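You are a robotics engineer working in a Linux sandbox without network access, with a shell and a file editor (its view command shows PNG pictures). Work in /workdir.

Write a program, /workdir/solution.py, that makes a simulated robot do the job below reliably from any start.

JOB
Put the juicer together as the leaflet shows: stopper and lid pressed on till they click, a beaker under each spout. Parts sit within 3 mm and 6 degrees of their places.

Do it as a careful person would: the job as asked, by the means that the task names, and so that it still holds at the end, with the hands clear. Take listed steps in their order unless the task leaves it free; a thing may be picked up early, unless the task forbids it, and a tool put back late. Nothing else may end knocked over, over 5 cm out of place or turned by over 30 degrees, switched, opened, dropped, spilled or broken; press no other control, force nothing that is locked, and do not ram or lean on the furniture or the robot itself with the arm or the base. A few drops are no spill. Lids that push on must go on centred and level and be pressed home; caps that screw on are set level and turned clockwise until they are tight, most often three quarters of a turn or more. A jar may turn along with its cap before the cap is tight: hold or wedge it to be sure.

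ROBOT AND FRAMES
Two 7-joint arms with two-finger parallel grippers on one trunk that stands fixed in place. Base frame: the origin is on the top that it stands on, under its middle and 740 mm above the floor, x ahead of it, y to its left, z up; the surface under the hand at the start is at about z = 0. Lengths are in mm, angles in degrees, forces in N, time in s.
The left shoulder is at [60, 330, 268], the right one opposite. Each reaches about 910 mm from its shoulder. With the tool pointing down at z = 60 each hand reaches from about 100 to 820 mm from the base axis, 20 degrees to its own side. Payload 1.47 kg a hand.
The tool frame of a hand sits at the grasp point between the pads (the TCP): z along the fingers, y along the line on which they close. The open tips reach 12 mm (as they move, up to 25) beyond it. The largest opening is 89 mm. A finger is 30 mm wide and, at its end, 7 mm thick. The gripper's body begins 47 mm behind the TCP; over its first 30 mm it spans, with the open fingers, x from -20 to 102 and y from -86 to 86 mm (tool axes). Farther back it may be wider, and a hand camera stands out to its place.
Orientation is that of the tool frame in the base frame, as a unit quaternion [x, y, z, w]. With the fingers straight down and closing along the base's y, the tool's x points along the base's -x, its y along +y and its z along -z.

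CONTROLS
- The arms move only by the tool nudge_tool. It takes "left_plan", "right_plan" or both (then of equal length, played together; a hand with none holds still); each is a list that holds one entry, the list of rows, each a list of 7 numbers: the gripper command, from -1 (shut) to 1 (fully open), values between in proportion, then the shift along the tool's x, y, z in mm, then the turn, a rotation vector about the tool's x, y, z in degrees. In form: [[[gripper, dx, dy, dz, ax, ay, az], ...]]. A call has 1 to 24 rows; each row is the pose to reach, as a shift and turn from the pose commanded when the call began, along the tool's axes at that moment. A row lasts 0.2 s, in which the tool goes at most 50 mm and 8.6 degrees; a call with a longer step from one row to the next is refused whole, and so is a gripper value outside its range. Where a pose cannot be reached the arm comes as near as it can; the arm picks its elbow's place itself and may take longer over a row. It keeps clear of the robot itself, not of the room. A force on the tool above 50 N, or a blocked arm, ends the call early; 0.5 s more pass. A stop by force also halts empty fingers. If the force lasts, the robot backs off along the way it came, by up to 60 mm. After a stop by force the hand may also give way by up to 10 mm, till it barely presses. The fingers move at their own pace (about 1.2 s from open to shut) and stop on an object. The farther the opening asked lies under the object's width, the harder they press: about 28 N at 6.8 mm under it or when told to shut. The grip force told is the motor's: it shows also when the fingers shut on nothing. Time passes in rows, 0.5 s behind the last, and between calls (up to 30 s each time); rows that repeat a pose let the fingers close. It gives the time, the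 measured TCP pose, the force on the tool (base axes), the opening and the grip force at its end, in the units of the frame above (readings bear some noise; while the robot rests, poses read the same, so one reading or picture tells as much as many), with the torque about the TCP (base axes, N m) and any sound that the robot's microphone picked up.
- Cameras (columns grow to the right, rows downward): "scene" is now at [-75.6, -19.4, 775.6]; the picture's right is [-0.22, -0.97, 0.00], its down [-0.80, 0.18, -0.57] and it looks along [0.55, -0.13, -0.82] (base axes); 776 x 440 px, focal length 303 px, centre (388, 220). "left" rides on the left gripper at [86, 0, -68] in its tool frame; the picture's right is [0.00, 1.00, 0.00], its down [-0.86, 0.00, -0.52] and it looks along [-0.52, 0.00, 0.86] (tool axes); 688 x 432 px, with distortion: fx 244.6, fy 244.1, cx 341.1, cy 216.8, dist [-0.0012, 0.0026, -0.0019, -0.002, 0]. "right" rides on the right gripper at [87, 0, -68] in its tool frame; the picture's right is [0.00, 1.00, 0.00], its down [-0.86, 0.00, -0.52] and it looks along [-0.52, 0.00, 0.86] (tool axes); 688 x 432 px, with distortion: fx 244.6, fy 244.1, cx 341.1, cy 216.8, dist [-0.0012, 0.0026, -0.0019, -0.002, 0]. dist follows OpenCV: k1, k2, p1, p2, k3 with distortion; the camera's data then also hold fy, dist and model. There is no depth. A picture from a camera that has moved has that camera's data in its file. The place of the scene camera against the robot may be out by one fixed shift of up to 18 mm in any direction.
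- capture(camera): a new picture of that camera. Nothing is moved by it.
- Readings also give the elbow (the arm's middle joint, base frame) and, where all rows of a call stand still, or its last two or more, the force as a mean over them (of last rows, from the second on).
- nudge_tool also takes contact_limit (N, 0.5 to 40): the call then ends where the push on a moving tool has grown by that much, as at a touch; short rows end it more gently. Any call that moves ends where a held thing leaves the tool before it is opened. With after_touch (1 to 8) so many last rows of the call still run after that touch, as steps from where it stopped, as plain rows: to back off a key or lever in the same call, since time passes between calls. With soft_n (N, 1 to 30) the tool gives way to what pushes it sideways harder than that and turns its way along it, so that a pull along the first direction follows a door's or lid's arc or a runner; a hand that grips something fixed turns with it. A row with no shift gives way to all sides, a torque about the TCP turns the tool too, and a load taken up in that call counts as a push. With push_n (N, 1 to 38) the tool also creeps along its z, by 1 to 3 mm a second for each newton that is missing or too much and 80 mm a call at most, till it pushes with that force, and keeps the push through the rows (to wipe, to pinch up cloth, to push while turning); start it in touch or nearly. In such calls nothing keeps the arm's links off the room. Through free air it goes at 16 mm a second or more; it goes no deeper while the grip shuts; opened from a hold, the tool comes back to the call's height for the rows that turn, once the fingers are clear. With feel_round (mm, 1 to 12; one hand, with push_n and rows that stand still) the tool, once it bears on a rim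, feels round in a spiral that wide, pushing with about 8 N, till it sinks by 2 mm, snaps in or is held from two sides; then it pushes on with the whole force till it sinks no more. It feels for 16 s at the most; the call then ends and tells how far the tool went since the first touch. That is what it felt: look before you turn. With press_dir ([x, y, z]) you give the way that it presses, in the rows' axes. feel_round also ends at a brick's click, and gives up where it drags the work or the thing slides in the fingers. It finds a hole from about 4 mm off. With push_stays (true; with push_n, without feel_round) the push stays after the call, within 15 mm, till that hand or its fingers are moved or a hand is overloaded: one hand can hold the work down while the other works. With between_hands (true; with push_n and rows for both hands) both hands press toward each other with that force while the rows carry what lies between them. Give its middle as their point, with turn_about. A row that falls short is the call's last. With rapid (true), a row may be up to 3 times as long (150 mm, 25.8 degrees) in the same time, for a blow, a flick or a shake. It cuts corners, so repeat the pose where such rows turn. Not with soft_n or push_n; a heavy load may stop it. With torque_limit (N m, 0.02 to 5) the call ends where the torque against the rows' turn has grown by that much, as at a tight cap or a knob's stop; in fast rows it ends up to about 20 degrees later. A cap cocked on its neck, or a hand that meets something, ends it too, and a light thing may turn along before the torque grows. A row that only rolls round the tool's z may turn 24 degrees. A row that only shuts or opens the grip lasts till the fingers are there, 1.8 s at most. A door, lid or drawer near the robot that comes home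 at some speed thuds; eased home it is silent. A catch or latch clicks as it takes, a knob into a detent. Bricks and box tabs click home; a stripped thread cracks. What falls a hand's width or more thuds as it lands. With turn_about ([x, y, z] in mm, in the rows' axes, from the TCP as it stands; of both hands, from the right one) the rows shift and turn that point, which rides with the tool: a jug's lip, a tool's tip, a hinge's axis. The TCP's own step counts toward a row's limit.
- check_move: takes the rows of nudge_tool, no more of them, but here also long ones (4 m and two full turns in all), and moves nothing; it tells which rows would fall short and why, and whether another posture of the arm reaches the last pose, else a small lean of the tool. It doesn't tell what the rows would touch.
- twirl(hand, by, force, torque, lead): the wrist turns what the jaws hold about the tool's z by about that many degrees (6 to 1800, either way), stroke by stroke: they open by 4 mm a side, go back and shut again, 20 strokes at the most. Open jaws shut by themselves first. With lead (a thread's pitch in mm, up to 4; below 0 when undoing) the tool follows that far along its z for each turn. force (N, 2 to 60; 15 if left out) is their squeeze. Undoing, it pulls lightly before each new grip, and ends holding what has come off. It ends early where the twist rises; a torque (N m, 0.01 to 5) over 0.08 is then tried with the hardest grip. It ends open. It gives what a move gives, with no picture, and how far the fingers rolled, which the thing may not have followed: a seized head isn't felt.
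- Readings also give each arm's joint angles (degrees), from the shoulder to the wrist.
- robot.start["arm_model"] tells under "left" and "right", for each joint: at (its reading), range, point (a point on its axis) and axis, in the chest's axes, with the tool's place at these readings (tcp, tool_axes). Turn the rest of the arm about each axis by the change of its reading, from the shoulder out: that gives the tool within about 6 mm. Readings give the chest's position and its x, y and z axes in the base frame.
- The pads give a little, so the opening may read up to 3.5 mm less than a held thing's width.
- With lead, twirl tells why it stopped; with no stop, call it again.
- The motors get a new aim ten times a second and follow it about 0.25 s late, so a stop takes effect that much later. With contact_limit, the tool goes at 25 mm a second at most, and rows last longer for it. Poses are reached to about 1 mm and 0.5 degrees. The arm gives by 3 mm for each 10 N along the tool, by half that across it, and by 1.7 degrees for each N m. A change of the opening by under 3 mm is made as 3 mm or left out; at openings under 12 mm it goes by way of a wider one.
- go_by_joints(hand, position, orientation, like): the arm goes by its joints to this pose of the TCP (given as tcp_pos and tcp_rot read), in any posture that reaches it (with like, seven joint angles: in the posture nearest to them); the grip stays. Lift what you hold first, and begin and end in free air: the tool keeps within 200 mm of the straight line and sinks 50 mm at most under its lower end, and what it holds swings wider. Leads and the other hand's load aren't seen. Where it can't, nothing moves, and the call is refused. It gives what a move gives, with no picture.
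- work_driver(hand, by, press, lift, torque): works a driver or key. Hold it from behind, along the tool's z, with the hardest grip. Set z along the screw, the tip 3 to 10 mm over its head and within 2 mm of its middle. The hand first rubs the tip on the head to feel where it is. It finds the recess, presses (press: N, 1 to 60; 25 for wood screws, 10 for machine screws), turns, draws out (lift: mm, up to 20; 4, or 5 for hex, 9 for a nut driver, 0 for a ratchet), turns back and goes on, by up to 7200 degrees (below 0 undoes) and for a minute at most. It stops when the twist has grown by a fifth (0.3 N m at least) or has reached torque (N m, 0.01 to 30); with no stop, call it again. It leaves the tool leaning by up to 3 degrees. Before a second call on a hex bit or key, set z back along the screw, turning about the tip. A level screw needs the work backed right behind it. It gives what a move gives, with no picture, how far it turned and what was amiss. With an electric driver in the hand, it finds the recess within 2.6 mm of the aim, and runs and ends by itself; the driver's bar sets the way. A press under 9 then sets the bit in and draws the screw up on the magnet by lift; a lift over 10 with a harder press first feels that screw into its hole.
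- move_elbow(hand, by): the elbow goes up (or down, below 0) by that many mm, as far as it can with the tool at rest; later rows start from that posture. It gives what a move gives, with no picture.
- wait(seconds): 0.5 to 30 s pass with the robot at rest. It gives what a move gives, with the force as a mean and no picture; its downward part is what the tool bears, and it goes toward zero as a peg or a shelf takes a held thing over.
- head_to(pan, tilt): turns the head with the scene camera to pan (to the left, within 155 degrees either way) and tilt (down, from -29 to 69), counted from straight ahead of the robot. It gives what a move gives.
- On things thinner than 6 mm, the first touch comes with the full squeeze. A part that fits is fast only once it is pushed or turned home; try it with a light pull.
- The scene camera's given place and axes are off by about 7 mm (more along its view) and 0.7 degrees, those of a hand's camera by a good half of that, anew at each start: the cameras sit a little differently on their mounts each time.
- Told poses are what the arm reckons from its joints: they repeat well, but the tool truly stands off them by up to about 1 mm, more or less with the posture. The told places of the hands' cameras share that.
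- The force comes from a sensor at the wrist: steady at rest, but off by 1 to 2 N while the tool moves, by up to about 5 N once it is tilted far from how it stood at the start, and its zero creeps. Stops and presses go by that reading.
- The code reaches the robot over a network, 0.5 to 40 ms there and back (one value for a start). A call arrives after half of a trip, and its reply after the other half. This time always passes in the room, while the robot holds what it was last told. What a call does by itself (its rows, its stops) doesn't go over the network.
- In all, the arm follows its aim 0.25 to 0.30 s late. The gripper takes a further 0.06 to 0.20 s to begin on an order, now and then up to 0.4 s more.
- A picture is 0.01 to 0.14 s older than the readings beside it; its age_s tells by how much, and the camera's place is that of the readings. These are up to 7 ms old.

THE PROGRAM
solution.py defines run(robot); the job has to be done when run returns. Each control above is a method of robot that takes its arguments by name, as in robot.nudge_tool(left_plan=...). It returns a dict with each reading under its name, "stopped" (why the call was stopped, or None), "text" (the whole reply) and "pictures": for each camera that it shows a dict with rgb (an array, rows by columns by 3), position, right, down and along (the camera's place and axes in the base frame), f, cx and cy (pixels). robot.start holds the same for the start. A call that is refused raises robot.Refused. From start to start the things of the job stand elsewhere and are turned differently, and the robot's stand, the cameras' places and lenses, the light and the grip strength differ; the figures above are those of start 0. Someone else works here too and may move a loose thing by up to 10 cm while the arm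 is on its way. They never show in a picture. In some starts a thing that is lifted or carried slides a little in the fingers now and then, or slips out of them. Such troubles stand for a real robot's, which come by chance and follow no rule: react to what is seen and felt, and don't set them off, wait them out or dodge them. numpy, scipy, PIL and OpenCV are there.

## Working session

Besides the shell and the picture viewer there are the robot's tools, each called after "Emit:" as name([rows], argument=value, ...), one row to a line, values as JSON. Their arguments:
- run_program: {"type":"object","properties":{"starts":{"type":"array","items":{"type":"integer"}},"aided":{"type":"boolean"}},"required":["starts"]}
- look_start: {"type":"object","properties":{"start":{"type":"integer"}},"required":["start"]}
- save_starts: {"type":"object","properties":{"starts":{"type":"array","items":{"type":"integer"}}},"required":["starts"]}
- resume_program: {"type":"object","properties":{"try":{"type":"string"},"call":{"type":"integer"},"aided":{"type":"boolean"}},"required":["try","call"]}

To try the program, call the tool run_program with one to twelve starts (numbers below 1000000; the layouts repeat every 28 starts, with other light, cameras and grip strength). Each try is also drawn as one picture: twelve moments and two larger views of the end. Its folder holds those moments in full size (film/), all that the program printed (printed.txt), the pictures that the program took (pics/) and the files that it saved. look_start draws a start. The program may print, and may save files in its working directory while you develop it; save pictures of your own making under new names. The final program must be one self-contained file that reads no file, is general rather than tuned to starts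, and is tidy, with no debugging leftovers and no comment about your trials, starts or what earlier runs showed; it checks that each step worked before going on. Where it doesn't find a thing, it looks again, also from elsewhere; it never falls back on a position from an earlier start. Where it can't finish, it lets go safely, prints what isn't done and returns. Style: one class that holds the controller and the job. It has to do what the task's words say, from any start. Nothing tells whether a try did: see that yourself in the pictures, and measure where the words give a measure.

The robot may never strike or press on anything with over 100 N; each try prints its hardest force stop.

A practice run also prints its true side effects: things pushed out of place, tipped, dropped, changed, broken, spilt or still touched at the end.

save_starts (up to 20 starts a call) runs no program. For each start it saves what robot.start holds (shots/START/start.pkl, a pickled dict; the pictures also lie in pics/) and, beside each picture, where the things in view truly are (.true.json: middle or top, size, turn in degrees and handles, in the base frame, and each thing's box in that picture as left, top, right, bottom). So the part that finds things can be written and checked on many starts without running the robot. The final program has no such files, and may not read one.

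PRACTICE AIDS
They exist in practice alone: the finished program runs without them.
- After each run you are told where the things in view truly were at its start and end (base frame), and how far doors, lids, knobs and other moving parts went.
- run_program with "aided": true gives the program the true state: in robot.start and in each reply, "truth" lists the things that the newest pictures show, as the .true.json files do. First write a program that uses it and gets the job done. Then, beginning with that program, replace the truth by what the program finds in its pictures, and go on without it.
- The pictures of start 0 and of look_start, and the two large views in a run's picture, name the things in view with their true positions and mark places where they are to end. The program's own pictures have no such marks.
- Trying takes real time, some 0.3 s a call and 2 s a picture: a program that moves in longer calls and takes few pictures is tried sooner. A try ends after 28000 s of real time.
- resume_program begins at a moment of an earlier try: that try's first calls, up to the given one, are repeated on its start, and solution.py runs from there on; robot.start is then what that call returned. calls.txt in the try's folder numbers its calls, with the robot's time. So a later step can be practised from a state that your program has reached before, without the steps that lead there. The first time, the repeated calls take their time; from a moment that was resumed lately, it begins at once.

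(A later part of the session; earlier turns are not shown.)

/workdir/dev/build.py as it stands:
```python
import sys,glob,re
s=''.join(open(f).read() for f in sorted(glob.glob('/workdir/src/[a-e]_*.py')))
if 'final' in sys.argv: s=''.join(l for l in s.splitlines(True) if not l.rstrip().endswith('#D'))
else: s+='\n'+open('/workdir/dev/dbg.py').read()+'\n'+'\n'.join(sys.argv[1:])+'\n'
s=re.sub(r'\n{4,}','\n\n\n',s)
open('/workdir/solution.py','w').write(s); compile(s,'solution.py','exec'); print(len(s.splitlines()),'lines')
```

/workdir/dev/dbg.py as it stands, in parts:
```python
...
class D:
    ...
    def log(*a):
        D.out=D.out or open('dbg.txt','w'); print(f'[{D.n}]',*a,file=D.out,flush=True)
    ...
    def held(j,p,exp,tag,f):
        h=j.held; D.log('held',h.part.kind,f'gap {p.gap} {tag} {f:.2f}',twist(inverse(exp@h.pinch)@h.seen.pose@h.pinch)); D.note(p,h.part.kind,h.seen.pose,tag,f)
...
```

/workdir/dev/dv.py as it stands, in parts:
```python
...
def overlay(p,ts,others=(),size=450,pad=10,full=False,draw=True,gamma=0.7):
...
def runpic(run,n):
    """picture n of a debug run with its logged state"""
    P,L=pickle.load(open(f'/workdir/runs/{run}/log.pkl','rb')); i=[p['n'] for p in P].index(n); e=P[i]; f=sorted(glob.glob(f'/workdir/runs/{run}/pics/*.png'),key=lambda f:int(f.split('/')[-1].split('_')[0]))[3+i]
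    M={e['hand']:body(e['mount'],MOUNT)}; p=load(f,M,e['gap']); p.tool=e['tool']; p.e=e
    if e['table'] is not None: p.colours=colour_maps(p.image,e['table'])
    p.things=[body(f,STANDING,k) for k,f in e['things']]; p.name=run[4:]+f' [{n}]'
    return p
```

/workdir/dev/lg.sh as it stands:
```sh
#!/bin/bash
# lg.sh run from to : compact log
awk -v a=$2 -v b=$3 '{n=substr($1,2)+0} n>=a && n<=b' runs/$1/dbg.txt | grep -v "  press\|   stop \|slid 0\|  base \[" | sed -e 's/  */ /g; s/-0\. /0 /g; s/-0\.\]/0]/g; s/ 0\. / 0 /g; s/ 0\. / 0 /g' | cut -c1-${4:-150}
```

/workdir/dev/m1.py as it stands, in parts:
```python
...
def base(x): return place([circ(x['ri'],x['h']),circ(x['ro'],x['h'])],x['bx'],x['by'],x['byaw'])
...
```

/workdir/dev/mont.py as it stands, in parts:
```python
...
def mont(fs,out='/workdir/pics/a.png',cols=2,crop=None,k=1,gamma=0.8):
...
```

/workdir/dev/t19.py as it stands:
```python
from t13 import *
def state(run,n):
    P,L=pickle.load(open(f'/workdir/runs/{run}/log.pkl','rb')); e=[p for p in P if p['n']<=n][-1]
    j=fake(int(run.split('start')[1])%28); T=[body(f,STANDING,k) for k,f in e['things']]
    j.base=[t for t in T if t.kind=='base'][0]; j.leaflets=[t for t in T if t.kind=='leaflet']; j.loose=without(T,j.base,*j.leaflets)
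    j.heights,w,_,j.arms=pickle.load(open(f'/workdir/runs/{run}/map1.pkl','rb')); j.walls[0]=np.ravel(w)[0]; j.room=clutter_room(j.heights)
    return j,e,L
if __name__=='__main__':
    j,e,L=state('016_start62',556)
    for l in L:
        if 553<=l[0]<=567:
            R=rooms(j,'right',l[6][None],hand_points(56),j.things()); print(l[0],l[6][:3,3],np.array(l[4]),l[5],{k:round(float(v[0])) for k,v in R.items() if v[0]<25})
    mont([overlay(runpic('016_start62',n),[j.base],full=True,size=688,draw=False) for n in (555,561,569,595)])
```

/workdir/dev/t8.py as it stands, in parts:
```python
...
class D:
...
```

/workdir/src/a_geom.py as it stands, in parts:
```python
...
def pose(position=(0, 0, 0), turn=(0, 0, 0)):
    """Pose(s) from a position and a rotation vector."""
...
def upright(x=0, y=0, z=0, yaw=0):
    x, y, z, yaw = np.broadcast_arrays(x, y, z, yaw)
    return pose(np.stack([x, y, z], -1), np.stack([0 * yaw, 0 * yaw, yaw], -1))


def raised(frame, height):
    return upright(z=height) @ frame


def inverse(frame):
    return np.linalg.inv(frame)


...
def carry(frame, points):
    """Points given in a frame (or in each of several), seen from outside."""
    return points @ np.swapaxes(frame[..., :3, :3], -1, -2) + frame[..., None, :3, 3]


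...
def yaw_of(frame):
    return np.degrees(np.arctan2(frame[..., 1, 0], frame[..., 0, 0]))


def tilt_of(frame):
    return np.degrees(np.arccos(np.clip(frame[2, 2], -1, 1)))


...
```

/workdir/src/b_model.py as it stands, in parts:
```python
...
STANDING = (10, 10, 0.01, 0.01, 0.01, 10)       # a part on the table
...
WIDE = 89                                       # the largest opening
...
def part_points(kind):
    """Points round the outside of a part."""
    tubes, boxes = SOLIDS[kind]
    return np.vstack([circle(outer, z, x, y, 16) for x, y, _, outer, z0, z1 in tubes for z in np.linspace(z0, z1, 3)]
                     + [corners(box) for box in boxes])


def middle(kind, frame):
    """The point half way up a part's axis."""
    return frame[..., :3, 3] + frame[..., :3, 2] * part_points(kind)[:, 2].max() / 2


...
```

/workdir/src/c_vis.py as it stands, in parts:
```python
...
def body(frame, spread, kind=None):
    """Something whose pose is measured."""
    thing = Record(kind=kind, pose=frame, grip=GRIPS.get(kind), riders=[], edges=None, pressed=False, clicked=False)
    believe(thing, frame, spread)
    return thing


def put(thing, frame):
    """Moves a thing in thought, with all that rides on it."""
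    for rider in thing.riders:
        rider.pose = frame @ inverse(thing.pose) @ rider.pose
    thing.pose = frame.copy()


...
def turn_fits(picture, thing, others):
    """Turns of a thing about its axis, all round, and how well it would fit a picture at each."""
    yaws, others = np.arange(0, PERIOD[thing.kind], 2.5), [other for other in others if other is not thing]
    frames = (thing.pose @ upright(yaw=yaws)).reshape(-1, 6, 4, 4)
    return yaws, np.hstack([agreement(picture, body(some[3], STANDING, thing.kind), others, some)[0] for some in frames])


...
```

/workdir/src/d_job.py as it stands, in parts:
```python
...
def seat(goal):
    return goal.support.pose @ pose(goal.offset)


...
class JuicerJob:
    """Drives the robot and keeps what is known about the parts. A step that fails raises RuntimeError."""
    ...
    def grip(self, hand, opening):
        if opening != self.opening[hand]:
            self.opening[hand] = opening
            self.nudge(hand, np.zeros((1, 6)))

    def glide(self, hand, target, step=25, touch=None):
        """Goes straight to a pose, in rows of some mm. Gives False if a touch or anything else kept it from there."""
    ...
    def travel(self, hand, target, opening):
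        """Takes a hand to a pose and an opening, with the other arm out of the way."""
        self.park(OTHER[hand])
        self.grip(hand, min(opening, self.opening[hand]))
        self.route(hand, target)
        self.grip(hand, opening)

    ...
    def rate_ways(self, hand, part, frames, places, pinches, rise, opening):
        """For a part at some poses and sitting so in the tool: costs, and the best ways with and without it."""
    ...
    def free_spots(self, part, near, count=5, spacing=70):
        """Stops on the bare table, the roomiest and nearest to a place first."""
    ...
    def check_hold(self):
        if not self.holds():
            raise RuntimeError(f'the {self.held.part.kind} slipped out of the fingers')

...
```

```bash
cd /workdir/dev; export OMP_NUM_THREADS=1; (python3 t44.py real; python3 t44.py 3 8 cage) > /tmp/a.txt 2>&1 & timeout 550 python3 t44.py 4 4 strainer auger pusher beaker; wait; cat /tmp/a.txt
```

```text
L20 [ 599. -144.] rest0 strainer r3 z77/-15>S 12s
L26 [389. 470.] rest0 auger l8 z45/-45>S 6s
L6 [485. 352.] rest1 pusher r29 z30/-105>F 4s
L15 [531. -84.] rest0 beaker r2 z80/90>S 7s
L16 [285. -12.] rest0 strainer r10 z77/30>S 12s
L4 [283.  93.] rest0 auger r0 z45/60>S 7s
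L10 [176. 470.] rest0 pusher l44 z69/-105>L r4 z69/75>S 33s
L26 [432. 190.] rest0 beaker r4 z80/90>S 6s
L22 [ 416. -159.] rest0 strainer r13 z6/-90>L r1 z77/0>S 52s
L19 [289. 191.] rest0 auger r6 z88/90>S 6s
L9 [140.   2.] rest1 pusher r21 z30/135>L r3 z69/75>S 36s
L15 [487.  -6.] rest0 beaker r2 z80/90>S 9s
L11 [394. 361.] rest1 strainer r15 z6/-105>L r2 z77/-15>S 54s
L8 [218. 370.] rest0 auger l10 z88/90>S 11s
L15 [457. 248.] rest0 pusher l18 z69/-90>F 12s
L17 [ 384. -800.] rest0 beaker r20 z40/-90>L l5 z80/75>S 45s
020_start149 beaker r21 z40/-105>L r3 z80/75>S 38s
020_start152 stopper r17 z17/60>S 1s
020_start152 pusher XXXinf 0s
020_start140 strainer r72 z6/90>L r4 z77/30>S 47s
L22 [ 329. -178.] rest0 cage r20 z6/150>L r7 z63/-30>S 36s
L2 [310.  15.] rest0 cage r21 z6/150>L l4 z63/-15>S 40s
L18 [414. 268.] rest0 cage r3 z63/-15>S 9s
L16 [ 157. -146.] rest0 cage r8 z63/-30>S 9s
L26 [247. 387.] rest0 cage l23 z63/-45>S 10s
L8 [229. 374.] rest0 cage l13 z63/30>S 12s
L7 [ 296. -264.] rest0 cage r69 z6/150>L r8 z63/30>S 28s
L2 [313.  68.] rest0 cage r12 z63/15>S 10s
```

```bash
cd /workdir && cat > dev/drop.py <<'E'
_take=JuicerJob.take
def take(self,part,hand,index):
    if not hasattr(self,'todrop'):
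        rng=np.random.default_rng(int(abs(self.base.pose[0,3])*1000)); self.rng=rng
        self.todrop=set(DROPS or rng.choice(['stopper','cage','strainer','auger','pusher','beaker'],3,replace=False)); D.log('DROPS',self.todrop)
    ok=_take(self,part,hand,index)
    if ok and part.kind in self.todrop:
        self.todrop.discard(part.kind); opts=[]
        for stop in self.free_spots(part,middle(part.kind,part.pose)[:2],4,80):
            for yaw in range(0,360,45):
                f=seat(stop)@upright(yaw=yaw)@pose(turn=(0,55,0)); f=raised(f,25-carry(f,part_points(part.kind))[:,2].min())
                turns=np.arange(0,360,15); fr=f@upright(yaw=turns)
                c=self.rate_ways(hand,part,fr,np.tile(self.held.place,(24,1,1)),np.tile(self.held.pinch,(24,1,1)),90,part.grip.leave)[0]
                if c.min()<30: opts.append(fr[c.argmin()])
            if opts: break
        if not opts: D.log('no drop'); return ok
        f=opts[self.rng.integers(len(opts))]; t=f@inverse(self.held.place)
        self.travel(hand,raised(t,70),0); self.glide(hand,t,10)
        self.grip(hand,min(part.grip.width+25,WIDE)); self.glide(hand,raised(t,110),10); self.grip(hand,0)
        put(part,raised(f,110)); D.log('DROPPED',part.kind,f[:3,3]); self.check_hold()
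    return ok
JuicerJob.take=take
DROPS=None
E
python3 dev/build.py "MAXFAIL=14" "$(cat dev/drop.py)"; cd dev; (OMP_NUM_THREADS=1 nohup python3 t8.py 0 22 25 7 > /tmp/t8_all.txt 2>&1 &)
```

```text
2191 lines
```

Emit:
run_program(starts=[171,173,178,181,184,192], aided=true)

```text
start 171: the program ran to its end; ended at 929 s after 560 calls; force stops 0; side effects: none; picture: runs/024_start171/film.png
truly, at the start (base frame, mm): juicer base middle [261.0, -169.0, 99.0], turned 34.0 degrees; juicer bowl middle [130.0, -503.0, 31.0], turned 5.0 degrees; wiper cage middle [305.0, 77.0, 36.0], turned 9.0 degrees; strainer middle [460.0, -171.0, 43.0], turned 91.0 degrees; auger middle [8.0, 132.0, 49.0], turned -118.0 degrees; pusher middle [128.0, -4.0, 39.0], turned 6.0 degrees; beaker middle [364.0, 191.0, 50.0], turned -5.0 degrees; beaker middle [411.0, -638.0, 50.0], turned 39.0 degrees; spout stopper middle [369.0, -330.0, 13.0], turned -60.0 degrees; juicer lid middle [568.0, -419.0, 58.0], turned -136.0 degrees; stopper holder middle [433.0, -340.0, 8.0], turned -90.0 degrees; leaflet middle [602.0, 120.0, 133.0], turned -90.0 degrees
truly, at the end (base frame, mm): juicer base middle [260.0, -169.0, 99.0], turned 35.0 degrees; juicer bowl middle [261.0, -166.0, 149.0], turned 36.0 degrees; wiper cage middle [263.0, -173.0, 159.0], turned -144.0 degrees; strainer middle [263.0, -175.0, 166.0], turned -171.0 degrees; auger middle [263.0, -174.0, 172.0], turned -136.0 degrees; pusher middle [278.0, -195.0, 269.0], turned 30.0 degrees; beaker middle [355.0, -107.0, 50.0], turned -163.0 degrees; beaker middle [171.0, -237.0, 50.0], turned 5.0 degrees; spout stopper middle [334.0, -123.0, 161.0], turned -25.0 degrees; juicer lid middle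 [260.0, -169.0, 233.0], turned 35.0 degrees; filling stand middle [307.0, 645.0, 71.0], turned -90.0 degrees; small croquette middle [173.0, -842.0, 17.0], turned -90.0 degrees; short divider middle [279.0, -910.0, 27.0], turned -90.0 degrees; long divider middle [327.0, -910.0, 27.0], turned -90.0 degrees; chicken bite middle [173.0, -911.0, 20.0], turned -90.0 degrees; small croquette middle [93.0, -842.0, 17.0], turned -90.0 degrees
cage: the cage slipped out of the fingers
auger: the auger slipped out of the fingers
auger: the auger cannot be set down there as it sits in the fingers
beaker: the beaker slipped out of the fingers
The juicer is put together.

start 173: the program ran to its end; ended at 1666 s after 900 calls; force stops 0; side effects: none; picture: runs/024_start173/film.png
truly, at the start (base frame, mm): juicer base middle [240.0, 62.0, 99.0], turned 130.0 degrees; juicer bowl middle [231.0, -180.0, 31.0], turned 29.0 degrees; wiper cage middle [238.0, 257.0, 36.0], turned -5.0 degrees; strainer middle [457.0, 142.0, 43.0], turned 22.0 degrees; auger middle [269.0, 412.0, 49.0], turned -68.0 degrees; pusher middle [374.0, 256.0, 39.0], turned -4.0 degrees; beaker middle [464.0, 258.0, 50.0], turned -91.0 degrees; beaker middle [662.0, -52.0, 50.0], turned 26.0 degrees; spout stopper middle [512.0, 9.0, 13.0], turned -26.0 degrees; juicer lid middle [572.0, -319.0, 58.0], turned 123.0 degrees; empty carrot pouch middle [293.0, 520.0, 60.0], turned 0.0 degrees; empty kale pouch middle [428.0, 520.0, 60.0], turned 0.0 degrees; stopper holder middle [483.0, -140.0, 8.0], turned -90.0 degrees; empty kale pouch middle [293.0, 605.0, 60.0], turned 0.0 degrees; empty carrot pouch middle [428.0, 605.0, 60.0], turned 0.0 degrees; leaflet middle [640.0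, 396.0, 133.0], turned -89.0 degrees
truly, at the end (base frame, mm): juicer base middle [240.0, 62.0, 99.0], turned 130.0 degrees; juicer bowl middle [237.0, 63.0, 149.0], turned 129.0 degrees; pusher middle [265.0, 83.0, 268.0], turned 124.0 degrees; beaker middle [437.0, 193.0, 27.0], turned 176.0 degrees; beaker middle [171.0, 151.0, 50.0], turned -122.0 degrees; spout stopper middle [190.0, 133.0, 161.0], turned -55.0 degrees; juicer lid middle [240.0, 62.0, 231.0], turned 130.0 degrees; short divider middle [329.0, -710.0, 27.0], turned -90.0 degrees; chicken bite middle [223.0, -711.0, 20.0], turned -90.0 degrees; rice roll slice middle [223.0, -778.0, 16.0], turned -90.0 degrees; long divider middle [377.0, -710.0, 27.0], turned -90.0 degrees; chicken bite middle [143.0, -711.0, 20.0], turned -90.0 degrees; small croquette middle [222.0, -642.0, 17.0], turned -90.0 degrees; rice roll slice middle [143.0, -778.0, 16.0], turned -90.0 degrees; steel food tray middle [183.0, -710.0, 6.0], turned -90.0 degrees; divider holder middle [353.0, -710.0, 7.0], turned -90.0 degrees
stopper: the stopper slipped out of the fingers
pusher: the pusher slipped out of the fingers
beaker: the beaker slipped out of the fingers
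beaker: no hand can bring the beaker to its place
beaker: no hand can bring the beaker to its place
beaker: no hand can bring the beaker to its place
beaker: no hand can bring the beaker to its place
beaker: no hand can bring the beaker to its place
beaker: no hand can bring the beaker to its place
Not done: beaker

start 178: the program ran to its end; ended at 971 s after 580 calls; force stops 0; side effects: none; picture: runs/024_start178/film.png
truly, at the start (base frame, mm): juicer base middle [233.0, 80.0, 99.0], turned -152.0 degrees; juicer bowl middle [185.0, -159.0, 31.0], turned -178.0 degrees; wiper cage middle [245.0, 291.0, 36.0], turned -46.0 degrees; strainer middle [505.0, 103.0, 43.0], turned -44.0 degrees; auger middle [403.0, 311.0, 49.0], turned 150.0 degrees; pusher middle [282.0, 487.0, 39.0], turned 169.0 degrees; beaker middle [482.0, 436.0, 50.0], turned 24.0 degrees; beaker middle [271.0, -342.0, 50.0], turned 137.0 degrees; spout stopper middle [357.0, -93.0, 13.0], turned -1.0 degrees; juicer lid middle [419.0, -272.0, 58.0], turned -93.0 degrees; stopper holder middle [483.0, -90.0, 8.0], turned -90.0 degrees; empty carrot pouch middle [293.0, 570.0, 60.0], turned 0.0 degrees; empty kale pouch middle [428.0, 570.0, 60.0], turned 0.0 degrees; empty kale pouch middle [293.0, 655.0, 60.0], turned 0.0 degrees; empty carrot pouch middle [428.0, 655.0, 60.0], turned 0.0 degrees; leaflet middle [642.0, 400.0, 133.0], turned -90.0 degrees
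truly, at the end (base frame, mm): juicer base middle [233.0, 80.0, 99.0], turned -152.0 degrees; juicer bowl middle [231.0, 78.0, 149.0], turned -153.0 degrees; wiper cage middle [245.0, 291.0, 36.0], turned -46.0 degrees; strainer middle [505.0, 103.0, 43.0], turned -44.0 degrees; auger middle [403.0, 311.0, 49.0], turned 150.0 degrees; pusher middle [282.0, 487.0, 39.0], turned 169.0 degrees; beaker middle [482.0, 436.0, 50.0], turned 24.0 degrees; beaker middle [378.0, 1.0, 50.0], turned 149.0 degrees; spout stopper middle [130.0, 278.0, 11.0], turned -106.0 degrees; juicer lid middle [419.0, -272.0, 58.0], turned -93.0 degrees; empty kale pouch middle [293.0, 655.0, 60.0], turned 0.0 degrees; rice roll slice middle [223.0, -728.0, 16.0], turned -90.0 degrees; short divider middle [329.0, -660.0, 27.0], turned -90.0 degrees; chicken bite middle [223.0, -661.0, 20.0], turned -90.0 degrees; empty carrot pouch middle [293.0, 570.0, 60.0], turned 0.0 degrees; rice roll slice middle [143.0, -728.0, 16.0], turned -90.0 degrees
stopper: the stopper slipped out of the fingers
stopper: the left arm did not get there: stopped (left hand): the held thing left the tool; the commanded pose is now the measured one
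stopper: no hand can bring the stopper to its place
stopper: no hand can bring the stopper to its place
stopper: no hand can bring the stopper to its place
stopper: no hand can bring the stopper to its place
stopper: no hand can bring the stopper to its place
stopper: no hand can bring the stopper to its place
stopper: no hand can bring the stopper to its place
stopper: no hand can bring the stopper to its place
stopper: no hand can bring the stopper to its place
stopper: no hand can bring the stopper to its place
Not done: stopper, cage, strainer, auger, lid, pusher, beaker, beaker

start 181: the program ran to its end; ended at 1031 s after 612 calls; force stops 0; side effects: none; picture: runs/024_start181/film.png
truly, at the start (base frame, mm): juicer base middle [395.0, -135.0, 99.0], turned 89.0 degrees; juicer bowl middle [119.0, -513.0, 31.0], turned -38.0 degrees; wiper cage middle [122.0, 22.0, 36.0], turned 78.0 degrees; strainer middle [321.0, 29.0, 43.0], turned 82.0 degrees; auger middle [295.0, 158.0, 49.0], turned -93.0 degrees; pusher middle [74.0, 218.0, 39.0], turned 81.0 degrees; beaker middle [391.0, 176.0, 50.0], turned -170.0 degrees; beaker middle [495.0, -614.0, 50.0], turned -7.0 degrees; spout stopper middle [291.0, -257.0, 13.0], turned 137.0 degrees; juicer lid middle [459.0, -481.0, 58.0], turned -77.0 degrees; leaflet middle [560.0, 203.0, 133.0], turned -89.0 degrees; stopper holder middle [433.0, -340.0, 8.0], turned -90.0 degrees; empty kale pouch middle [378.0, 320.0, 60.0], turned 0.0 degrees; empty carrot pouch middle [243.0, 320.0, 60.0], turned 0.0 degrees; empty carrot pouch middle [378.0, 405.0, 60.0], turned 0.0 degrees; empty kale pouch middle [243.0, 405.0, 60.0], turned 0.0 degrees
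truly, at the end (base frame, mm): juicer base middle [395.0, -135.0, 99.0], turned 89.0 degrees; juicer bowl middle [393.0, -133.0, 149.0], turned 88.0 degrees; pusher middle [427.0, -136.0, 268.0], turned -106.0 degrees; beaker middle [403.0, -23.0, 50.0], turned 84.0 degrees; beaker middle [397.0, -248.0, 50.0], turned 68.0 degrees; spout stopper middle [403.0, -48.0, 161.0], turned 30.0 degrees; juicer lid middle [395.0, -135.0, 232.0], turned 89.0 degrees; filling stand middle [307.0, 645.0, 71.0], turned -90.0 degrees; small croquette middle [173.0, -842.0, 17.0], turned -90.0 degrees; short divider middle [279.0, -910.0, 27.0], turned -90.0 degrees; long divider middle [327.0, -910.0, 27.0], turned -90.0 degrees; chicken bite middle [173.0, -911.0, 20.0], turned -90.0 degrees; small croquette middle [93.0, -842.0, 17.0], turned -90.0 degrees; thumb nut middle [433.0, 690.0, 10.0], turned -90.0 degrees; divider holder middle [303.0, -910.0, 7.0], turned -90.0 degrees
stopper: the stopper slipped out of the fingers
cage: the cage slipped out of the fingers
strainer: the strainer slipped out of the fingers
The juicer is put together.

start 184: the program ran to its end; ended at 1199 s after 716 calls; force stops 0; side effects: none; picture: runs/024_start184/film.png
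truly, at the start (base frame, mm): juicer base middle [420.0, -160.0, 99.0], turned 87.0 degrees; juicer bowl middle [308.0, -387.0, 31.0], turned 72.0 degrees; wiper cage middle [167.0, -147.0, 36.0], turned -2.0 degrees; strainer middle [318.0, 22.0, 43.0], turned 84.0 degrees; auger middle [449.0, 39.0, 49.0], turned -143.0 degrees; pusher middle [331.0, 124.0, 39.0], turned 179.0 degrees; beaker middle [167.0, 148.0, 50.0], turned 50.0 degrees; beaker middle [311.0, -712.0, 50.0], turned -98.0 degrees; spout stopper middle [654.0, -246.0, 13.0], turned 69.0 degrees; juicer lid middle [532.0, -524.0, 58.0], turned -66.0 degrees; empty kale pouch middle [428.0, 270.0, 60.0], turned 0.0 degrees; empty carrot pouch middle [293.0, 270.0, 60.0], turned 0.0 degrees; leaflet middle [641.0, 140.0, 133.0], turned -92.0 degrees; stopper holder middle [483.0, -390.0, 8.0], turned -90.0 degrees; empty carrot pouch middle [428.0, 355.0, 60.0], turned 0.0 degrees; empty kale pouch middle [293.0, 355.0, 60.0], turned 0.0 degrees
truly, at the end (base frame, mm): juicer base middle [419.0, -160.0, 99.0], turned 86.0 degrees; juicer bowl middle [418.0, -157.0, 149.0], turned 86.0 degrees; pusher middle [451.0, -162.0, 268.0], turned -76.0 degrees; beaker middle [432.0, -48.0, 50.0], turned 106.0 degrees; beaker middle [417.0, -273.0, 50.0], turned 109.0 degrees; spout stopper middle [432.0, -73.0, 161.0], turned -92.0 degrees; juicer lid middle [420.0, -160.0, 232.0], turned 86.0 degrees; small croquette middle [223.0, -892.0, 17.0], turned -90.0 degrees; filling stand middle [357.0, 595.0, 71.0], turned -90.0 degrees; small croquette middle [143.0, -892.0, 17.0], turned -90.0 degrees
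stopper: the stopper did not come away
auger: the right arm did not get there: stopped (right hand): the held thing left the tool; the commanded pose is now the measured one
auger: the auger did not come away
auger: the auger did not come away
pusher: the pusher slipped out of the fingers
beaker: the left arm did not get there: stopped (left hand): the held thing left the tool; the commanded pose is now the measured one
The juicer is put together.

start 192: the program ran to its end; ended at 1092 s after 677 calls; force stops 0; side effects: none; picture: runs/024_start192/film.png
truly, at the start (base frame, mm): juicer base middle [346.0, -233.0, 99.0], turned 12.0 degrees; juicer bowl middle [373.0, -618.0, 31.0], turned 108.0 degrees; wiper cage middle [154.0, -110.0, 36.0], turned -42.0 degrees; strainer middle [427.0, -27.0, 43.0], turned -157.0 degrees; auger middle [126.0, 137.0, 49.0], turned 78.0 degrees; pusher middle [331.0, 154.0, 39.0], turned -136.0 degrees; beaker middle [428.0, 175.0, 50.0], turned 78.0 degrees; beaker middle [306.0, -415.0, 50.0], turned -33.0 degrees; spout stopper middle [495.0, -206.0, 13.0], turned -113.0 degrees; juicer lid middle [580.0, -558.0, 58.0], turned 92.0 degrees; leaflet middle [626.0, 75.0, 133.0], turned -90.0 degrees; stopper holder middle [483.0, -390.0, 8.0], turned -90.0 degrees; empty kale pouch middle [428.0, 270.0, 60.0], turned 0.0 degrees; empty carrot pouch middle [428.0, 355.0, 60.0], turned 0.0 degrees; empty carrot pouch middle [293.0, 270.0, 60.0], turned 0.0 degrees
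truly, at the end (base frame, mm): juicer base middle [346.0, -233.0, 99.0], turned 12.0 degrees; juicer bowl middle [348.0, -230.0, 149.0], turned 12.0 degrees; wiper cage middle [347.0, -239.0, 159.0], turned -168.0 degrees; strainer middle [347.0, -238.0, 166.0], turned 132.0 degrees; auger middle [346.0, -238.0, 172.0], turned -131.0 degrees; pusher middle [352.0, -264.0, 269.0], turned -10.0 degrees; beaker middle [236.0, -261.0, 50.0], turned -77.0 degrees; beaker middle [456.0, -214.0, 50.0], turned 71.0 degrees; spout stopper middle [432.0, -221.0, 161.0], turned -102.0 degrees; juicer lid middle [346.0, -233.0, 233.0], turned 12.0 degrees; small croquette middle [222.0, -892.0, 17.0], turned -90.0 degrees; filling stand middle [357.0, 595.0, 71.0], turned -90.0 degrees; small croquette middle [142.0, -892.0, 17.0], turned -90.0 degrees
cage: the cage slipped out of the fingers
strainer: the strainer slipped out of the fingers
auger: the auger did not come away
pusher: the pusher slipped out of the fingers
The juicer is put together.
```

```bash
cd /workdir; cat /tmp/t8_all.txt | cut -c1-200; for r in 024_start178 024_start173; do echo == $r; grep "DROP\|TROUBLE\|rescue\|  ->\|recognise\|put aside\|== done\|STOPPED\|heard" runs/$r/dbg.txt | sed -e 's/  */ /g' | cut -c1-170 | awk '!/== done/ || 1' | tail -n +3 | head -75; done
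```

```text
0 R SHOVEr9[-40.   0.] T132 SHIFTr3[ 10. -43.] T3 bowl:r1/-15 stop:r5/0 cage:r7/0 stra:r7/0 auge:r1/-15 lid:r0/0 push:r1/0 beak:r1/-15>PUSHr3 beak:r6/-30 67s
22 R SHOVEr10[-40.   0.] T7 EARLY stopper6[340. -20.] bowl:r0/0 stop:r5/0 cage:r7/0 stra:r7/0 auge:r0/0 lid:r1/0 push:r1/0 beak:r11/-30 beak:r12/-30 24s
25 R T6 EARLY stopper13[ 380. -100.] bowl:r1/0 stop:r8/-15 cage:r7/0 stra:r7/0 auge:l4/-15 lid:r2/0 push:l3/0 beak:r7/-30 beak:l8/-30 21s
7 R T107 SHIFTr3[18. 40.] T16 bowl:r9/0 stop:XXXXr225/-30 cage:r9/0 stra:r7/0 auge:r1/-15 lid:r9/15 push:r1/-15 beak:r2/-30>PUSHr16 beak:r11/-30 77s
== 024_start178
[28] DROPS {'stopper', 'strainer', 'cage'}
[58] == done bowl clock 117.5 real 255 cpu 40
[58] -> left 5.2 lean 0 True
[80] DROPPED stopper [ 360. -100. 34.]
[80] TROUBLE the stopper slipped out of the fingers
[88] recognise stopper 0.48@[373.7 -83.7 13. ]t0 0.48@[373.9 -83.4 13. ]t0 0.50@[371.4 -87. 10.9]t90 0.50@[371.4 -87.2 10.9]t90 0.67@[ 258.8 -414.1 10.9]t90
[88] put aside beaker
[88] -> left 2.0 lean 30 False
[115] rescue stopper direct 22.184203006294062
[115] -> 22.184203006294062 ('right', (0, 0, 17), array([ 540., -200., 0., 0., 0., 0.]))
[122] recognise stopper -0.00@[ 256.6 -410.4 13. ]t0 0.24@[ 246.1 -566.4 13. ]t0 0.32@[ 165.4 -590.8 13. ]t0 0.29@[ 161.1 -568. 13. ]t0 0.25@[ 236.6 -591.5 13. ]t0 0.32@[
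[131] recognise stopper 0.01@[ 257.8 -415.1 13. ]t0 0.12@[ 323.2 -588.7 13. ]t0 0.18@[ 315.3 -554.4 13. ]t0 0.24@[ 384.3 -558.5 13. ]t0 0.22@[ 150.2 -578.9 13. ]t0 0.12@[
[160] recognise holder 0.17@[377.8 2.6 8. ]t0 0.09@[264.1 270.5 8. ]t0
[160] -> left 5.2 lean 0 True
[256] STOPPED go_by_joints stopped (left hand): the held thing left the tool; the commanded pose is now the measured one [156.9 44.2 277.8]
[256] heard thud, thud
[256] TROUBLE the left arm did not get there: stopped (left hand): the held thing left the tool; the commanded pose is now the measured one
[274] recognise stopper 0.01@[150.9 46.7 13. ]t0 0.58@[132.4 266.2 13. ]t0 0.48@[131.2 277.3 10.9]t90 0.48@[131.1 277.3 10.9]t90 0.04@[579.5 168.7 10.9]t90 0.00@[608. 128
[274] -> right 217.4 lean 30 True
[274] -> right 214.0 lean 30 True
[274] TROUBLE no hand can bring the stopper to its place
[291] recognise stopper 0.63@[135.1 274.2 13. ]t0 0.63@[135.1 274.1 13. ]t0 0.54@[131.3 276.1 10.9]t90 0.54@[131.3 276. 10.9]t90 0.24@[353.8 657.6 10.9]t90 0.24@[436.7 71
[291] -> right 223.1 lean 30 True
[291] -> right 218.5 lean 30 True
[291] TROUBLE no hand can bring the stopper to its place
[326] recognise stopper 0.68@[135.4 274.1 13. ]t0 0.68@[135.4 274.2 13. ]t0 0.56@[131.2 276. 10.9]t90 0.56@[131.3 276. 10.9]t90 0.31@[346.2 646.2 10.9]t90 0.23@[266.1 594
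[326] -> right 222.8 lean 30 True
[326] -> right 218.4 lean 30 True
[326] TROUBLE no hand can bring the stopper to its place
[361] recognise stopper 0.66@[135.4 274.4 13. ]t0 0.66@[135.4 274.3 13. ]t0 0.53@[131.3 276.3 10.9]t90 0.53@[131.3 276.2 10.9]t90 0.33@[347.5 664.9 10.9]t90 0.22@[265.4 5
[361] -> right 223.0 lean 30 True
[361] -> right 218.6 lean 30 True
[361] TROUBLE no hand can bring the stopper to its place
[396] recognise stopper 0.67@[135.2 274.1 13. ]t0 0.67@[135.3 274.1 13. ]t0 0.53@[131.1 275.7 10.9]t90 0.53@[131.2 275.7 10.9]t90 0.32@[346. 644.3 10.9]t90 0.23@[265.9 59
[396] -> right 222.9 lean 30 True
[396] -> right 218.5 lean 30 True
[396] TROUBLE no hand can bring the stopper to its place
[431] recognise stopper 0.68@[135.2 274. 13. ]t0 0.68@[135.4 274.1 13. ]t0 0.53@[131.2 275.8 10.9]t90 0.53@[131.1 275.8 10.9]t90 0.33@[346.6 645.2 10.9]t90 0.26@[267.2 64
[431] -> right 222.9 lean 30 True
[431] -> right 218.4 lean 30 True
[431] TROUBLE no hand can bring the stopper to its place
[466] recognise stopper 0.66@[135.3 274.2 13. ]t0 0.66@[135.5 274.3 13. ]t0 0.54@[131.2 275.9 10.9]t90 0.54@[131.3 276.1 10.9]t90 0.33@[346.5 644.4 10.9]t90 0.26@[268.5 5
[466] -> right 223.0 lean 30 True
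[466] -> right 218.6 lean 30 True
[466] TROUBLE no hand can bring the stopper to its place
[501] recognise stopper 0.68@[135. 274.4 13. ]t0 0.68@[135. 274.3 13. ]t0 0.55@[131.1 275.8 10.9]t90 0.55@[131.1 275.9 10.9]t90 0.31@[345.9 644.8 10.9]t90 0.22@[277.6 604
[501] -> right 223.3 lean 30 True
[501] -> right 218.6 lean 30 True
[501] TROUBLE no hand can bring the stopper to its place
[536] recognise stopper 0.66@[135. 274.8 13. ]t0 0.67@[135.1 274.7 13. ]t0 0.55@[131.3 276.2 10.9]t90 0.55@[131.3 276.2 10.9]t90 0.34@[347.1 643.8 10.9]t90 0.26@[278.6 60
[536] -> right 223.4 lean 30 True
[536] -> right 218.9 lean 30 True
[536] TROUBLE no hand can bring the stopper to its place
[571] recognise stopper 0.66@[135.4 274.5 13. ]t0 0.66@[135.3 274.3 13. ]t0 0.55@[131.2 276.2 10.9]t90 0.55@[131.1 276.2 10.9]t90 0.31@[346.4 649.1 10.9]t90 0.27@[266.3 6
[571] -> right 223.0 lean 30 True
[571] -> right 218.6 lean 30 True
[571] TROUBLE no hand can bring the stopper to its place
== 024_start173
[28] DROPS {'stopper', 'beaker', 'pusher'}
[67] == done bowl clock 131.2 real 285 cpu 41
[67] -> left 5.2 lean 0 True
[89] DROPPED stopper [520. 0. 34.]
[89] TROUBLE the stopper slipped out of the fingers
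[98] recognise stopper 0.43@[517.4 -15.3 13. ]t0 0.49@[516.8 -17.5 13. ]t0 -0.04@[521.1 204.6 13. ]t0 0.57@[518.2 -14.9 10.9]t90 0.57@[518.2 -14.9 10.9]t90 0.37@[365.5 28
[98] rescue stopper direct 23.754978466160498
[98] -> 23.754978466160498 ('left', (0, 0, 22), array([188.4, 133.7, 148. , 0. , 0. , 129.5]))
[129] heard snap
[134] == done stopper clock 228.4 real 472 cpu 55
[134] -> left 9.0 lean 0 True
[144] -> left 9.1 lean 0 True
[146] -> left 9.1 lean 0 True
[153] -> left 9.1 lean 0 True
[155] -> left 9.0 lean 0 True
[162] -> left 9.1 lean 0 True
[164] -> left 9.1 lean 0 True
[191] == done cage clock 302.4 real 586 cpu 72
[191] -> left 6.7 lean 0 True
[220] == done strainer clock 344.0 real 651 cpu 76
[220] -> left 0.6 lean -15 True
[250] == done auger clock 383.7 real 723 cpu 80
[250] -> right 4.0 lean -30 True
[262] recognise lid 0.08@[ 569.6 -320.5 57.5]t0 0.17@[ 491.7 -168.9 57.5]t0
[271] recognise lid -0.00@[ 573.4 -318.3 57.5]t0 0.62@[ 482.9 -282.8 57.5]t0 0.00@[245.6 67.2 233. ]t0
[271] -> right 2.0 lean -30 True
[314] STOPPED nudge_tool stopped in row 1 (right hand): the held thing left the tool; the commanded pose is now the measured one [245.2 67.7 249.3]
[314] heard snap
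[316] == done lid clock 489.2 real 916 cpu 92
[316] -> right 1.2 lean 15 True
[339] DROPPED pusher [340. 260. 41.]
[339] TROUBLE the pusher slipped out of the fingers
[354] recognise pusher 0.03@[359. 242. 39.]t0 0.08@[387. 227.8 39. ]t0 0.11@[387.8 264.4 39. ]t0 0.62@[397.9 242.7 22.3]t84 0.49@[727. 143. 22.3]t84 0.09@[ -4.5 133.1 22.
[354] rescue pusher direct 91.81991165231184
[354] -> 84.50811133750149 ('right', (0, 0, 30), array([380. , -78.8, 18. , -64.6, 64.6, 72.2]))
[397] recognise pusher -0.01@[387.1 -41.6 39. ]t0 0.14@[605.6 125.6 39. ]t0 0.08@[565.3 119.5 39. ]t0 0.09@[362.2 -51. 39. ]t0 0.11@[399.2 -3.8 39. ]t0 0.61@[385.2 -40.7 
[397] rescue pusher direct 10.258915170911147
[397] -> 10.258915170911147 ('right', (0, 0, 69), array([360., 200., 0., 0., 0., 0.]))
[426] -> right 1.2 lean -15 True
[458] == done pusher clock 765.1 real 1359 cpu 167
[458] -> left 4.0 lean -30 False
[482] DROPPED beaker [440. 260. 48.4]
[482] TROUBLE the beaker slipped out of the fingers
[492] recognise beaker 0.03@[441.1 224.7 50. ]t0 0.66@[437.4 194.4 27.1]t88
[492] rescue beaker direct 3.776121066837595
[492] -> 3.776121066837595 ('left', (0, 0, 80), array([380., -40., 0., 0., 0., 0.]))
[501] recognise beaker 0.16@[444.8 190.6 50. ]t0
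[510] recognise beaker 0.05@[436.2 203.8 50. ]t0 0.54@[437.4 194.4 27.1]t88 0.99@[809.9 273.4 27.1]t88 0.41@[420.4 558.3 27.1]t88
[510] -> left 2.0 lean -30 False
[590] == done beaker clock 1014.5 real 1696 cpu 213
[590] rescue beaker direct inf
[590] -> inf None
[590] rescue beaker direct inf
[590] -> inf None
[590] TROUBLE no hand can bring the beaker to its place
[590] recognise beaker
[622] recognise holder 0.13@[ 62.6 294.1 8. ]t0 0.00@[125.2 106.8 8. ]t0
[622] rescue beaker direct 2.599983044378662
[622] -> 2.599983044378662 ('left', (0, 0, 80), array([ 240., -240., 0., 0., 0., 0.]))
[632] recognise beaker 0.24@[443.3 197.9 50. ]t0
[641] recognise beaker 0.06@[437.8 202.1 50. ]t0 0.55@[437.2 194.1 27.1]t88 0.00@[801. 278. 27.1]t88 0.39@[420.5 558.3 27.1]t88
[641] rescue beaker direct 2.6020448327541184
[641] -> 2.6020448327541184 ('left', (0, 0, 80), array([ 240., -240., 0., 0., 0., 0.]))
[650] recognise beaker 0.27@[428.3 187.3 50. ]t0
[659] recognise beaker 0.06@[436.8 202.8 50. ]t0 0.52@[437.2 194.2 27.1]t88 0.99@[804.8 273.2 27.1]t88 0.40@[435.1 559.1 27.1]t88
[659] rescue beaker direct inf
[659] -> inf None
[659] rescue beaker direct inf
[659] -> inf None
[659] TROUBLE no hand can bring the beaker to its place
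[659] recognise beaker
[693] recognise holder 0.17@[ 63.9 291.8 8. ]t0
[693] rescue beaker direct 2.601554965256913
[693] -> 2.601554965256913 ('left', (0, 0, 80), array([ 240., -240., 0., 0., 0., 0.]))
[703] recognise beaker 0.27@[428.9 186. 50. ]t0
```

```bash
cd /workdir && dev/lg.sh 024_start173 134 168 130; dev/lg.sh 024_start173 492 501 130;  for r in 024_start184 024_start192 024_start171 024_start181; do echo == $r; grep "DROP\|TROUBLE\|rescue\|recognise\|put aside\|STOPPED\|thud" runs/$r/dbg.txt | grep -v "holder\|left the tool; the comm.*2[45].\..\]" | sed -e 's/  */ /g' | cut -c1-200; done
```

```text
[134] == done stopper clock 228.4 real 472 cpu 55
[134] plan cage taking [2. 0.8] setting [7.2 7.2]
[134] -> left 9.0 lean 0 True
[139] track cage l [139] fit 0.80 w 2013 [ 0.3 0.7 0 0 0 -0.5]
[142] track cage l [142] fit 0.71 w 2051 [ -0.1 0.3 0 0 0 -68.2]
[144] plan cage taking [2. 0.8] setting [7.2 7.2]
[144] -> left 9.1 lean 0 True
[146] track cage l [146] fit 0.77 w 2036 [ 0.5 0.2 0 0 0 68.3]
[146] plan cage taking [2. 0.8] setting [7.2 7.2]
[146] -> left 9.1 lean 0 True
[148] track cage l [148] fit 0.80 w 2041 [-0.1 0.2 0 0 0 0.9]
[151] track cage l [151] fit 0.69 w 2068 [ 0 0.2 0 0 0 -69.9]
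[153] plan cage taking [2. 0.8] setting [7.2 7.2]
[153] -> left 9.1 lean 0 True
[155] track cage l [155] fit 0.78 w 2032 [ 0.1 -0.4 0 0 0 69.1]
[155] plan cage taking [2. 0.8] setting [7.2 7.2]
[155] -> left 9.0 lean 0 True
[157] track cage l [157] fit 0.80 w 2053 [ 0.3 -0.3 0 0 0 -0.1]
[160] track cage l [160] fit 0.71 w 2051 [ 0 0.5 0 0 0 -68.5]
[162] plan cage taking [2. 0.8] setting [7.2 7.2]
[162] -> left 9.1 lean 0 True
[164] track cage l [164] fit 0.77 w 2040 [ 0.2 -0.4 0 0 0 69.1]
[164] plan cage taking [2. 0.8] setting [7.2 7.2]
[164] -> left 9.1 lean 0 True
[166] track cage l [166] fit 0.78 w 2037 [ 0 -0.2 0 0 0 -0.7]
[492] recognise beaker 0.03@[441.1 224.7 50. ]t0 0.66@[437.4 194.4 27.1]t88
[492] rescue beaker direct 3.776121066837595
[492] -> 3.776121066837595 ('left', (0, 0, 80), array([380., -40., 0., 0., 0., 0.]))
[496] track beaker l [496] fit 0.45 w 564 [0 0 -0.2 0.1 0 0 ]
[499] track beaker l [499] fit 0.28 w 609 [-0.1 0 -2.1 -0.1 0 0 ]
[501] recognise beaker 0.16@[444.8 190.6 50. ]t0
== 024_start184
[29] DROPS {'pusher', 'beaker', 'auger'}
[75] STOPPED nudge_tool stopped in row 3 (right hand): the held thing left the tool; the commanded pose is now the measured one [ 653. -246.4 128.2]
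[75] TROUBLE the stopper did not come away
[89] recognise stopper 0.88@[ 652. -245.8 13. ]t0 0.88@[ 652. -245.8 13. ]t0 0.53@[ 653.8 -241.8 12.5]t180 0.53@[ 653.8 -241.7 12.5]t180 0.09@[787. 95.6 10.9]t90 0.11@[774. 45.8 10.9]t90
[222] STOPPED go_by_joints stopped (right hand): the held thing left the tool; the commanded pose is now the measured one [450.9 40.5 293.6]
[222] heard thud
[222] TROUBLE the right arm did not get there: stopped (right hand): the held thing left the tool; the commanded pose is now the measured one
[230] recognise auger -0.00@[443.1 47.9 49. ]t0 0.24@[502.2 17.9 49. ]t0 0.60@[512.5 1.1 35.4]t75 0.16@[ 757.2 -211.3 32.1]t121
[230] rescue auger direct inf
[230] rescue auger direct 197.31226257923882
[266] recognise auger 0.27@[230. -9.4 49. ]t0 0.28@[231. -9.8 49. ]t0 0.52@[218.7 0.5 35.4]t75 0.16@[ -43.8 -350.7 32.1]t121 0.25@[427.3 319.4 32.1]t121
[266] rescue auger direct 3.3502262369223943
[316] STOPPED nudge_tool stopped in row 7 (right hand): the held thing left the tool; the commanded pose is now the measured one [ 220. -121.8 141.1]
[316] TROUBLE the auger did not come away
[325] recognise auger 0.03@[ 209.6 -113.9 49. ]t0 0.29@[194.7 -69.5 49. ]t0 0.46@[196.8 -50.1 35.4]t75 0.21@[ 531. -217.7 35.4]t75 0.29@[ 421.7 -169.3 186. ]t11
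[325] rescue auger direct 4.847650945510065
[371] STOPPED nudge_tool stopped in row 3 (left hand): the held thing left the tool; the commanded pose is now the measured one [337.7 -0.3 192.8]
[371] TROUBLE the auger did not come away
[379] recognise auger 0.70@[340.9 0.8 49. ]t0 0.70@[340.9 0.8 49. ]t0 0.24@[110.7 155.3 49. ]t0 0.38@[351. 3.9 32.1]t121 0.38@[351.1 3.8 32.1]t121 0.13@[ 469.7 -334.1 35.4]t75 0.23@[301.4 322.6 32.1]t
[481] DROPPED pusher [320. 120. 41.]
[481] TROUBLE the pusher slipped out of the fingers
[490] recognise pusher 0.01@[313.1 78.7 39. ]t0 0.12@[107.4 -3.9 39. ]t0 0.08@[343.5 43.2 39. ]t0 0.13@[301.4 61.6 39. ]t0 0.68@[332.8 43.1 22.3]t84 0.00@[ 465. -280. 22.3]t84 0.07@[-48.2 124.4 38.3]t
[490] rescue pusher direct 12.687843245038888
[583] STOPPED go_by_joints stopped (left hand): the held thing left the tool; the commanded pose is now the measured one [206.2 87.5 227.8]
[583] heard thud
[583] TROUBLE the left arm did not get there: stopped (left hand): the held thing left the tool; the commanded pose is now the measured one
[591] recognise beaker 0.01@[184.8 113. 50. ]t0 0.09@[294.6 204.2 50. ]t0 0.18@[-16.7 330.6 50. ]t0 0.87@[278.6 198.4 27.1]t88 0.87@[278.6 198.4 27.1]t88 0.27@[ -7.2 538.5 27.1]t88
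[591] rescue beaker direct 38.657511067183634
== 024_start192
[30] DROPS {'cage', 'pusher', 'strainer'}
[122] DROPPED cage [ 160. -120. 68.9]
[122] TROUBLE the cage slipped out of the fingers
[130] recognise cage -0.01@[173.4 -89.7 35.5]t0 0.77@[ 197.9 -169.5 35.5]t0 0.12@[ 198.7 -168.3 53.3]t89 0.07@[ 358.1 -473.3 53.3]t89
[179] DROPPED strainer [400. -20. 55.3]
[179] TROUBLE the strainer slipped out of the fingers
[187] recognise strainer 0.09@[375.7 8. 42.5]t0 0.12@[354.7 12.8 42.5]t0 0.06@[378. 32.7 42.5]t0 0.05@[273. 241.5 42.5]t0 0.03@[362.5 63.2 42.5]t0 0.69@[365.6 14.7 40.6]t76 0.31@[299.5 306.9 40.6]t76
[187] rescue strainer direct 12.060798161935764
[259] STOPPED nudge_tool stopped in row 3 (right hand): the held thing left the tool; the commanded pose is now the measured one [128. 135. 193.1]
[259] TROUBLE the auger did not come away
[273] recognise auger 0.02@[129. 129.8 49. ]t0 0.33@[147.6 197.5 49. ]t0 0.53@[155.8 215.1 35.4]t75 0.53@[155.7 214.9 35.4]t75 0.07@[ 374.2 -374.5 32.1]t121 0.18@[ 338. -239.5 206.2]t9
[273] rescue auger direct 23.271546935267885
[422] DROPPED pusher [300. 140. 41.]
[422] TROUBLE the pusher slipped out of the fingers
[430] recognise pusher 0.04@[326.3 108.4 39. ]t0 0.13@[106.5 2.6 39. ]t0 0.07@[ 318.4 -122.4 39. ]t0 0.12@[366.6 60.4 39. ]t0 0.70@[347.5 86.5 22.3]t84 0.13@[458.3 397.3 22.3]t84 0.14@[296.7 383.5 22.
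[430] rescue pusher direct 3.871922639114977
== 024_start171
[29] DROPS {'auger', 'cage', 'beaker'}
[39] recognise bowl 0.07@[ 133. -508.7 31. ]t0 0.65@[ 77.4 -481. 31. ]t0 0.12@[ 21.4 -443.9 31. ]t0 0.00@[ 263.5 -173.1 149. ]t0
[137] DROPPED cage [280. 60. 68.9]
[137] TROUBLE the cage slipped out of the fingers
[146] recognise cage -0.01@[253. 30.2 35.5]t0 0.80@[287.3 116.8 35.5]t0 0.10@[279.2 115.8 53.3]t89 0.12@[250.4 374.8 53.3]t89 0.09@[ 431.3 -305.5 53.3]t89
[230] DROPPED auger [160. 140. 55.3]
[230] TROUBLE the auger slipped out of the fingers
[239] recognise auger 0.02@[184. 170.5 49. ]t0 0.24@[196.9 197.7 49. ]t0 0.53@[198.5 217.6 35.4]t75 0.22@[271.3 465.4 32.1]t121 0.33@[ 279.4 -183.6 199.8]t2
[239] rescue auger direct 19.07023380288898
[259] TROUBLE the auger cannot be set down there as it sits in the fingers
[275] recognise auger 0.69@[420.1 100.1 49. ]t0 0.69@[420. 100.1 49. ]t0 0.34@[420.1 89.2 32.1]t121 0.34@[420.1 88.9 32.1]t121 0.27@[ 695.3 -173.4 32.1]t121 0.00@[ 262.8 -172.8 172. ]t0
[395] DROPPED beaker [360. 200. 48.4]
[395] TROUBLE the beaker slipped out of the fingers
[403] recognise beaker 0.05@[397.6 165.9 50. ]t0 0.20@[452. 413.5 50. ]t0 0.68@[417.2 137.5 27.1]t88 0.39@[399.8 444.3 27.1]t88
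[403] rescue beaker direct 5.498948561556064
== 024_start181
[29] DROPS {'strainer', 'cage', 'stopper'}
[87] DROPPED stopper [ 300. -260. 34.]
[87] TROUBLE the stopper slipped out of the fingers
[100] recognise stopper 0.26@[ 301.8 -241. 13. ]t0 0.49@[ 307.9 -238. 13. ]t0 0.51@[ 307.9 -241.5 10.9]t90 0.51@[ 307.9 -241.6 10.9]t90 0.19@[ 77.5 -14.1 10.9]t90 0.15@[ 706.4 -238. 12.5]t180
[100] rescue stopper direct 220.02235707555704
[140] recognise stopper 0.46@[240.4 -77.9 13. ]t0 0.47@[240.1 -77.6 13. ]t0 0.54@[237.8 -81.1 10.9]t90 0.54@[237.8 -81.1 10.9]t90 0.05@[429.5 33.2 10.9]t90 0.30@[214.3 318. 10.9]t90 0.21@[470.6 -87.9 
[140] rescue stopper direct 19.2135099036216
[215] DROPPED cage [160. 60. 68.9]
[215] TROUBLE the cage slipped out of the fingers
[223] recognise cage 0.02@[194.6 63.1 35.5]t0 0.74@[143.7 156.5 35.5]t0 0.12@[150. 148.2 53.3]t89 0.12@[383.4 337.1 53.3]t89 0.13@[ 23.7 432.9 53.3]t89
[273] DROPPED strainer [260. 0. 55.3]
[273] TROUBLE the strainer slipped out of the fingers
[281] recognise strainer 0.10@[285.5 34.6 42.5]t0 0.10@[315.7 23.6 42.5]t0 0.11@[291.3 36.8 42.5]t0 0.05@[329.1 84.3 42.5]t0 0.07@[209.7 277.4 42.5]t0 0.76@[312.3 33.5 40.6]t76 0.37@[244.2 337.7 40.6]
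[281] rescue strainer direct 23.990888068402953
[340] recognise auger 0.02@[299.8 163.6 49. ]t0 0.69@[328.5 250.2 49. ]t0 0.17@[99.7 24.1 49. ]t0 0.47@[323.7 256.8 32.1]t121 0.00@[ 399.3 -136.8 172. ]t0
```

```bash
cd /workdir/dev && cat > t50.py <<'E'
from t40 import *
run='024_start173'; ims=[]
for n in (139,142):
    p=runpic(run,n); t=[t for t in p.things if t.kind=='cage'][0]; y,f=turn_fits(p,t,p.things); print(n,yaw_of(t.pose),np.round(f*100).astype(int)); ims.append(overlay(p,[t],size=400,others=p.things))
for n in (492,496,499):
    p=runpic(run,n); fr=[f for f in p.e.get('fits',[]) if f[0]=='beaker']; t=body(fr[0][1] if fr else [t for t in runpic(run,496).things if t.kind=='beaker' and tilt_of(t.pose)>20][0].pose,STANDING,'beaker'); ims.append(overlay(p,[t],size=400,pad=25))
    print([ (x['centre'],x.get('yaw')) for x in p.e['truth'] if x['name']=='beaker'],middle('beaker',t.pose))
mont(ims,cols=3)
E
OMP_NUM_THREADS=1 python3 t50.py
```

```text
139 174.61597164820873 [76 73 58 54 54 52 50 50 50 51 50 50 50 50 51 50 51 49 50 51 53 54 51 55 56 54 52 53 54 51 52 52 52 52 52 52 55 55 55 56 55 55 53 54 56 56 55 57 54 51 50 51 51 49 48 49 48 49 48 48 55 55 56 55 56 55
 55 56 58 59 62 75]
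142 174.0754279551167 [68 69 59 49 48 45 44 44 45 44 45 45 45 46 46 47 46 46 45 45 50 50 46 48 50 51 47 49 49 44 45 44 45 46 44 46 56 60 61 60 59 57 60 63 68 70 64 66 49 49 45 47 46 43 43 43 44 43 43 44 50 52 53 52 52 51
 47 49 53 57 56 67]
[([437.0, 193.0, 27.0], 176.0), ([662.0, -52.0, 50.0], 26.0)] [437.4 194.4  27.1]
[([437.0, 193.0, 27.0], 176.0), ([662.0, -52.0, 50.0], 26.0)] [437.3 194.6  27.1]
[([437.0, 193.0, 27.0], 176.0), ([662.0, -52.0, 50.0], 26.0)] [437.5 196.7  27.1]
```

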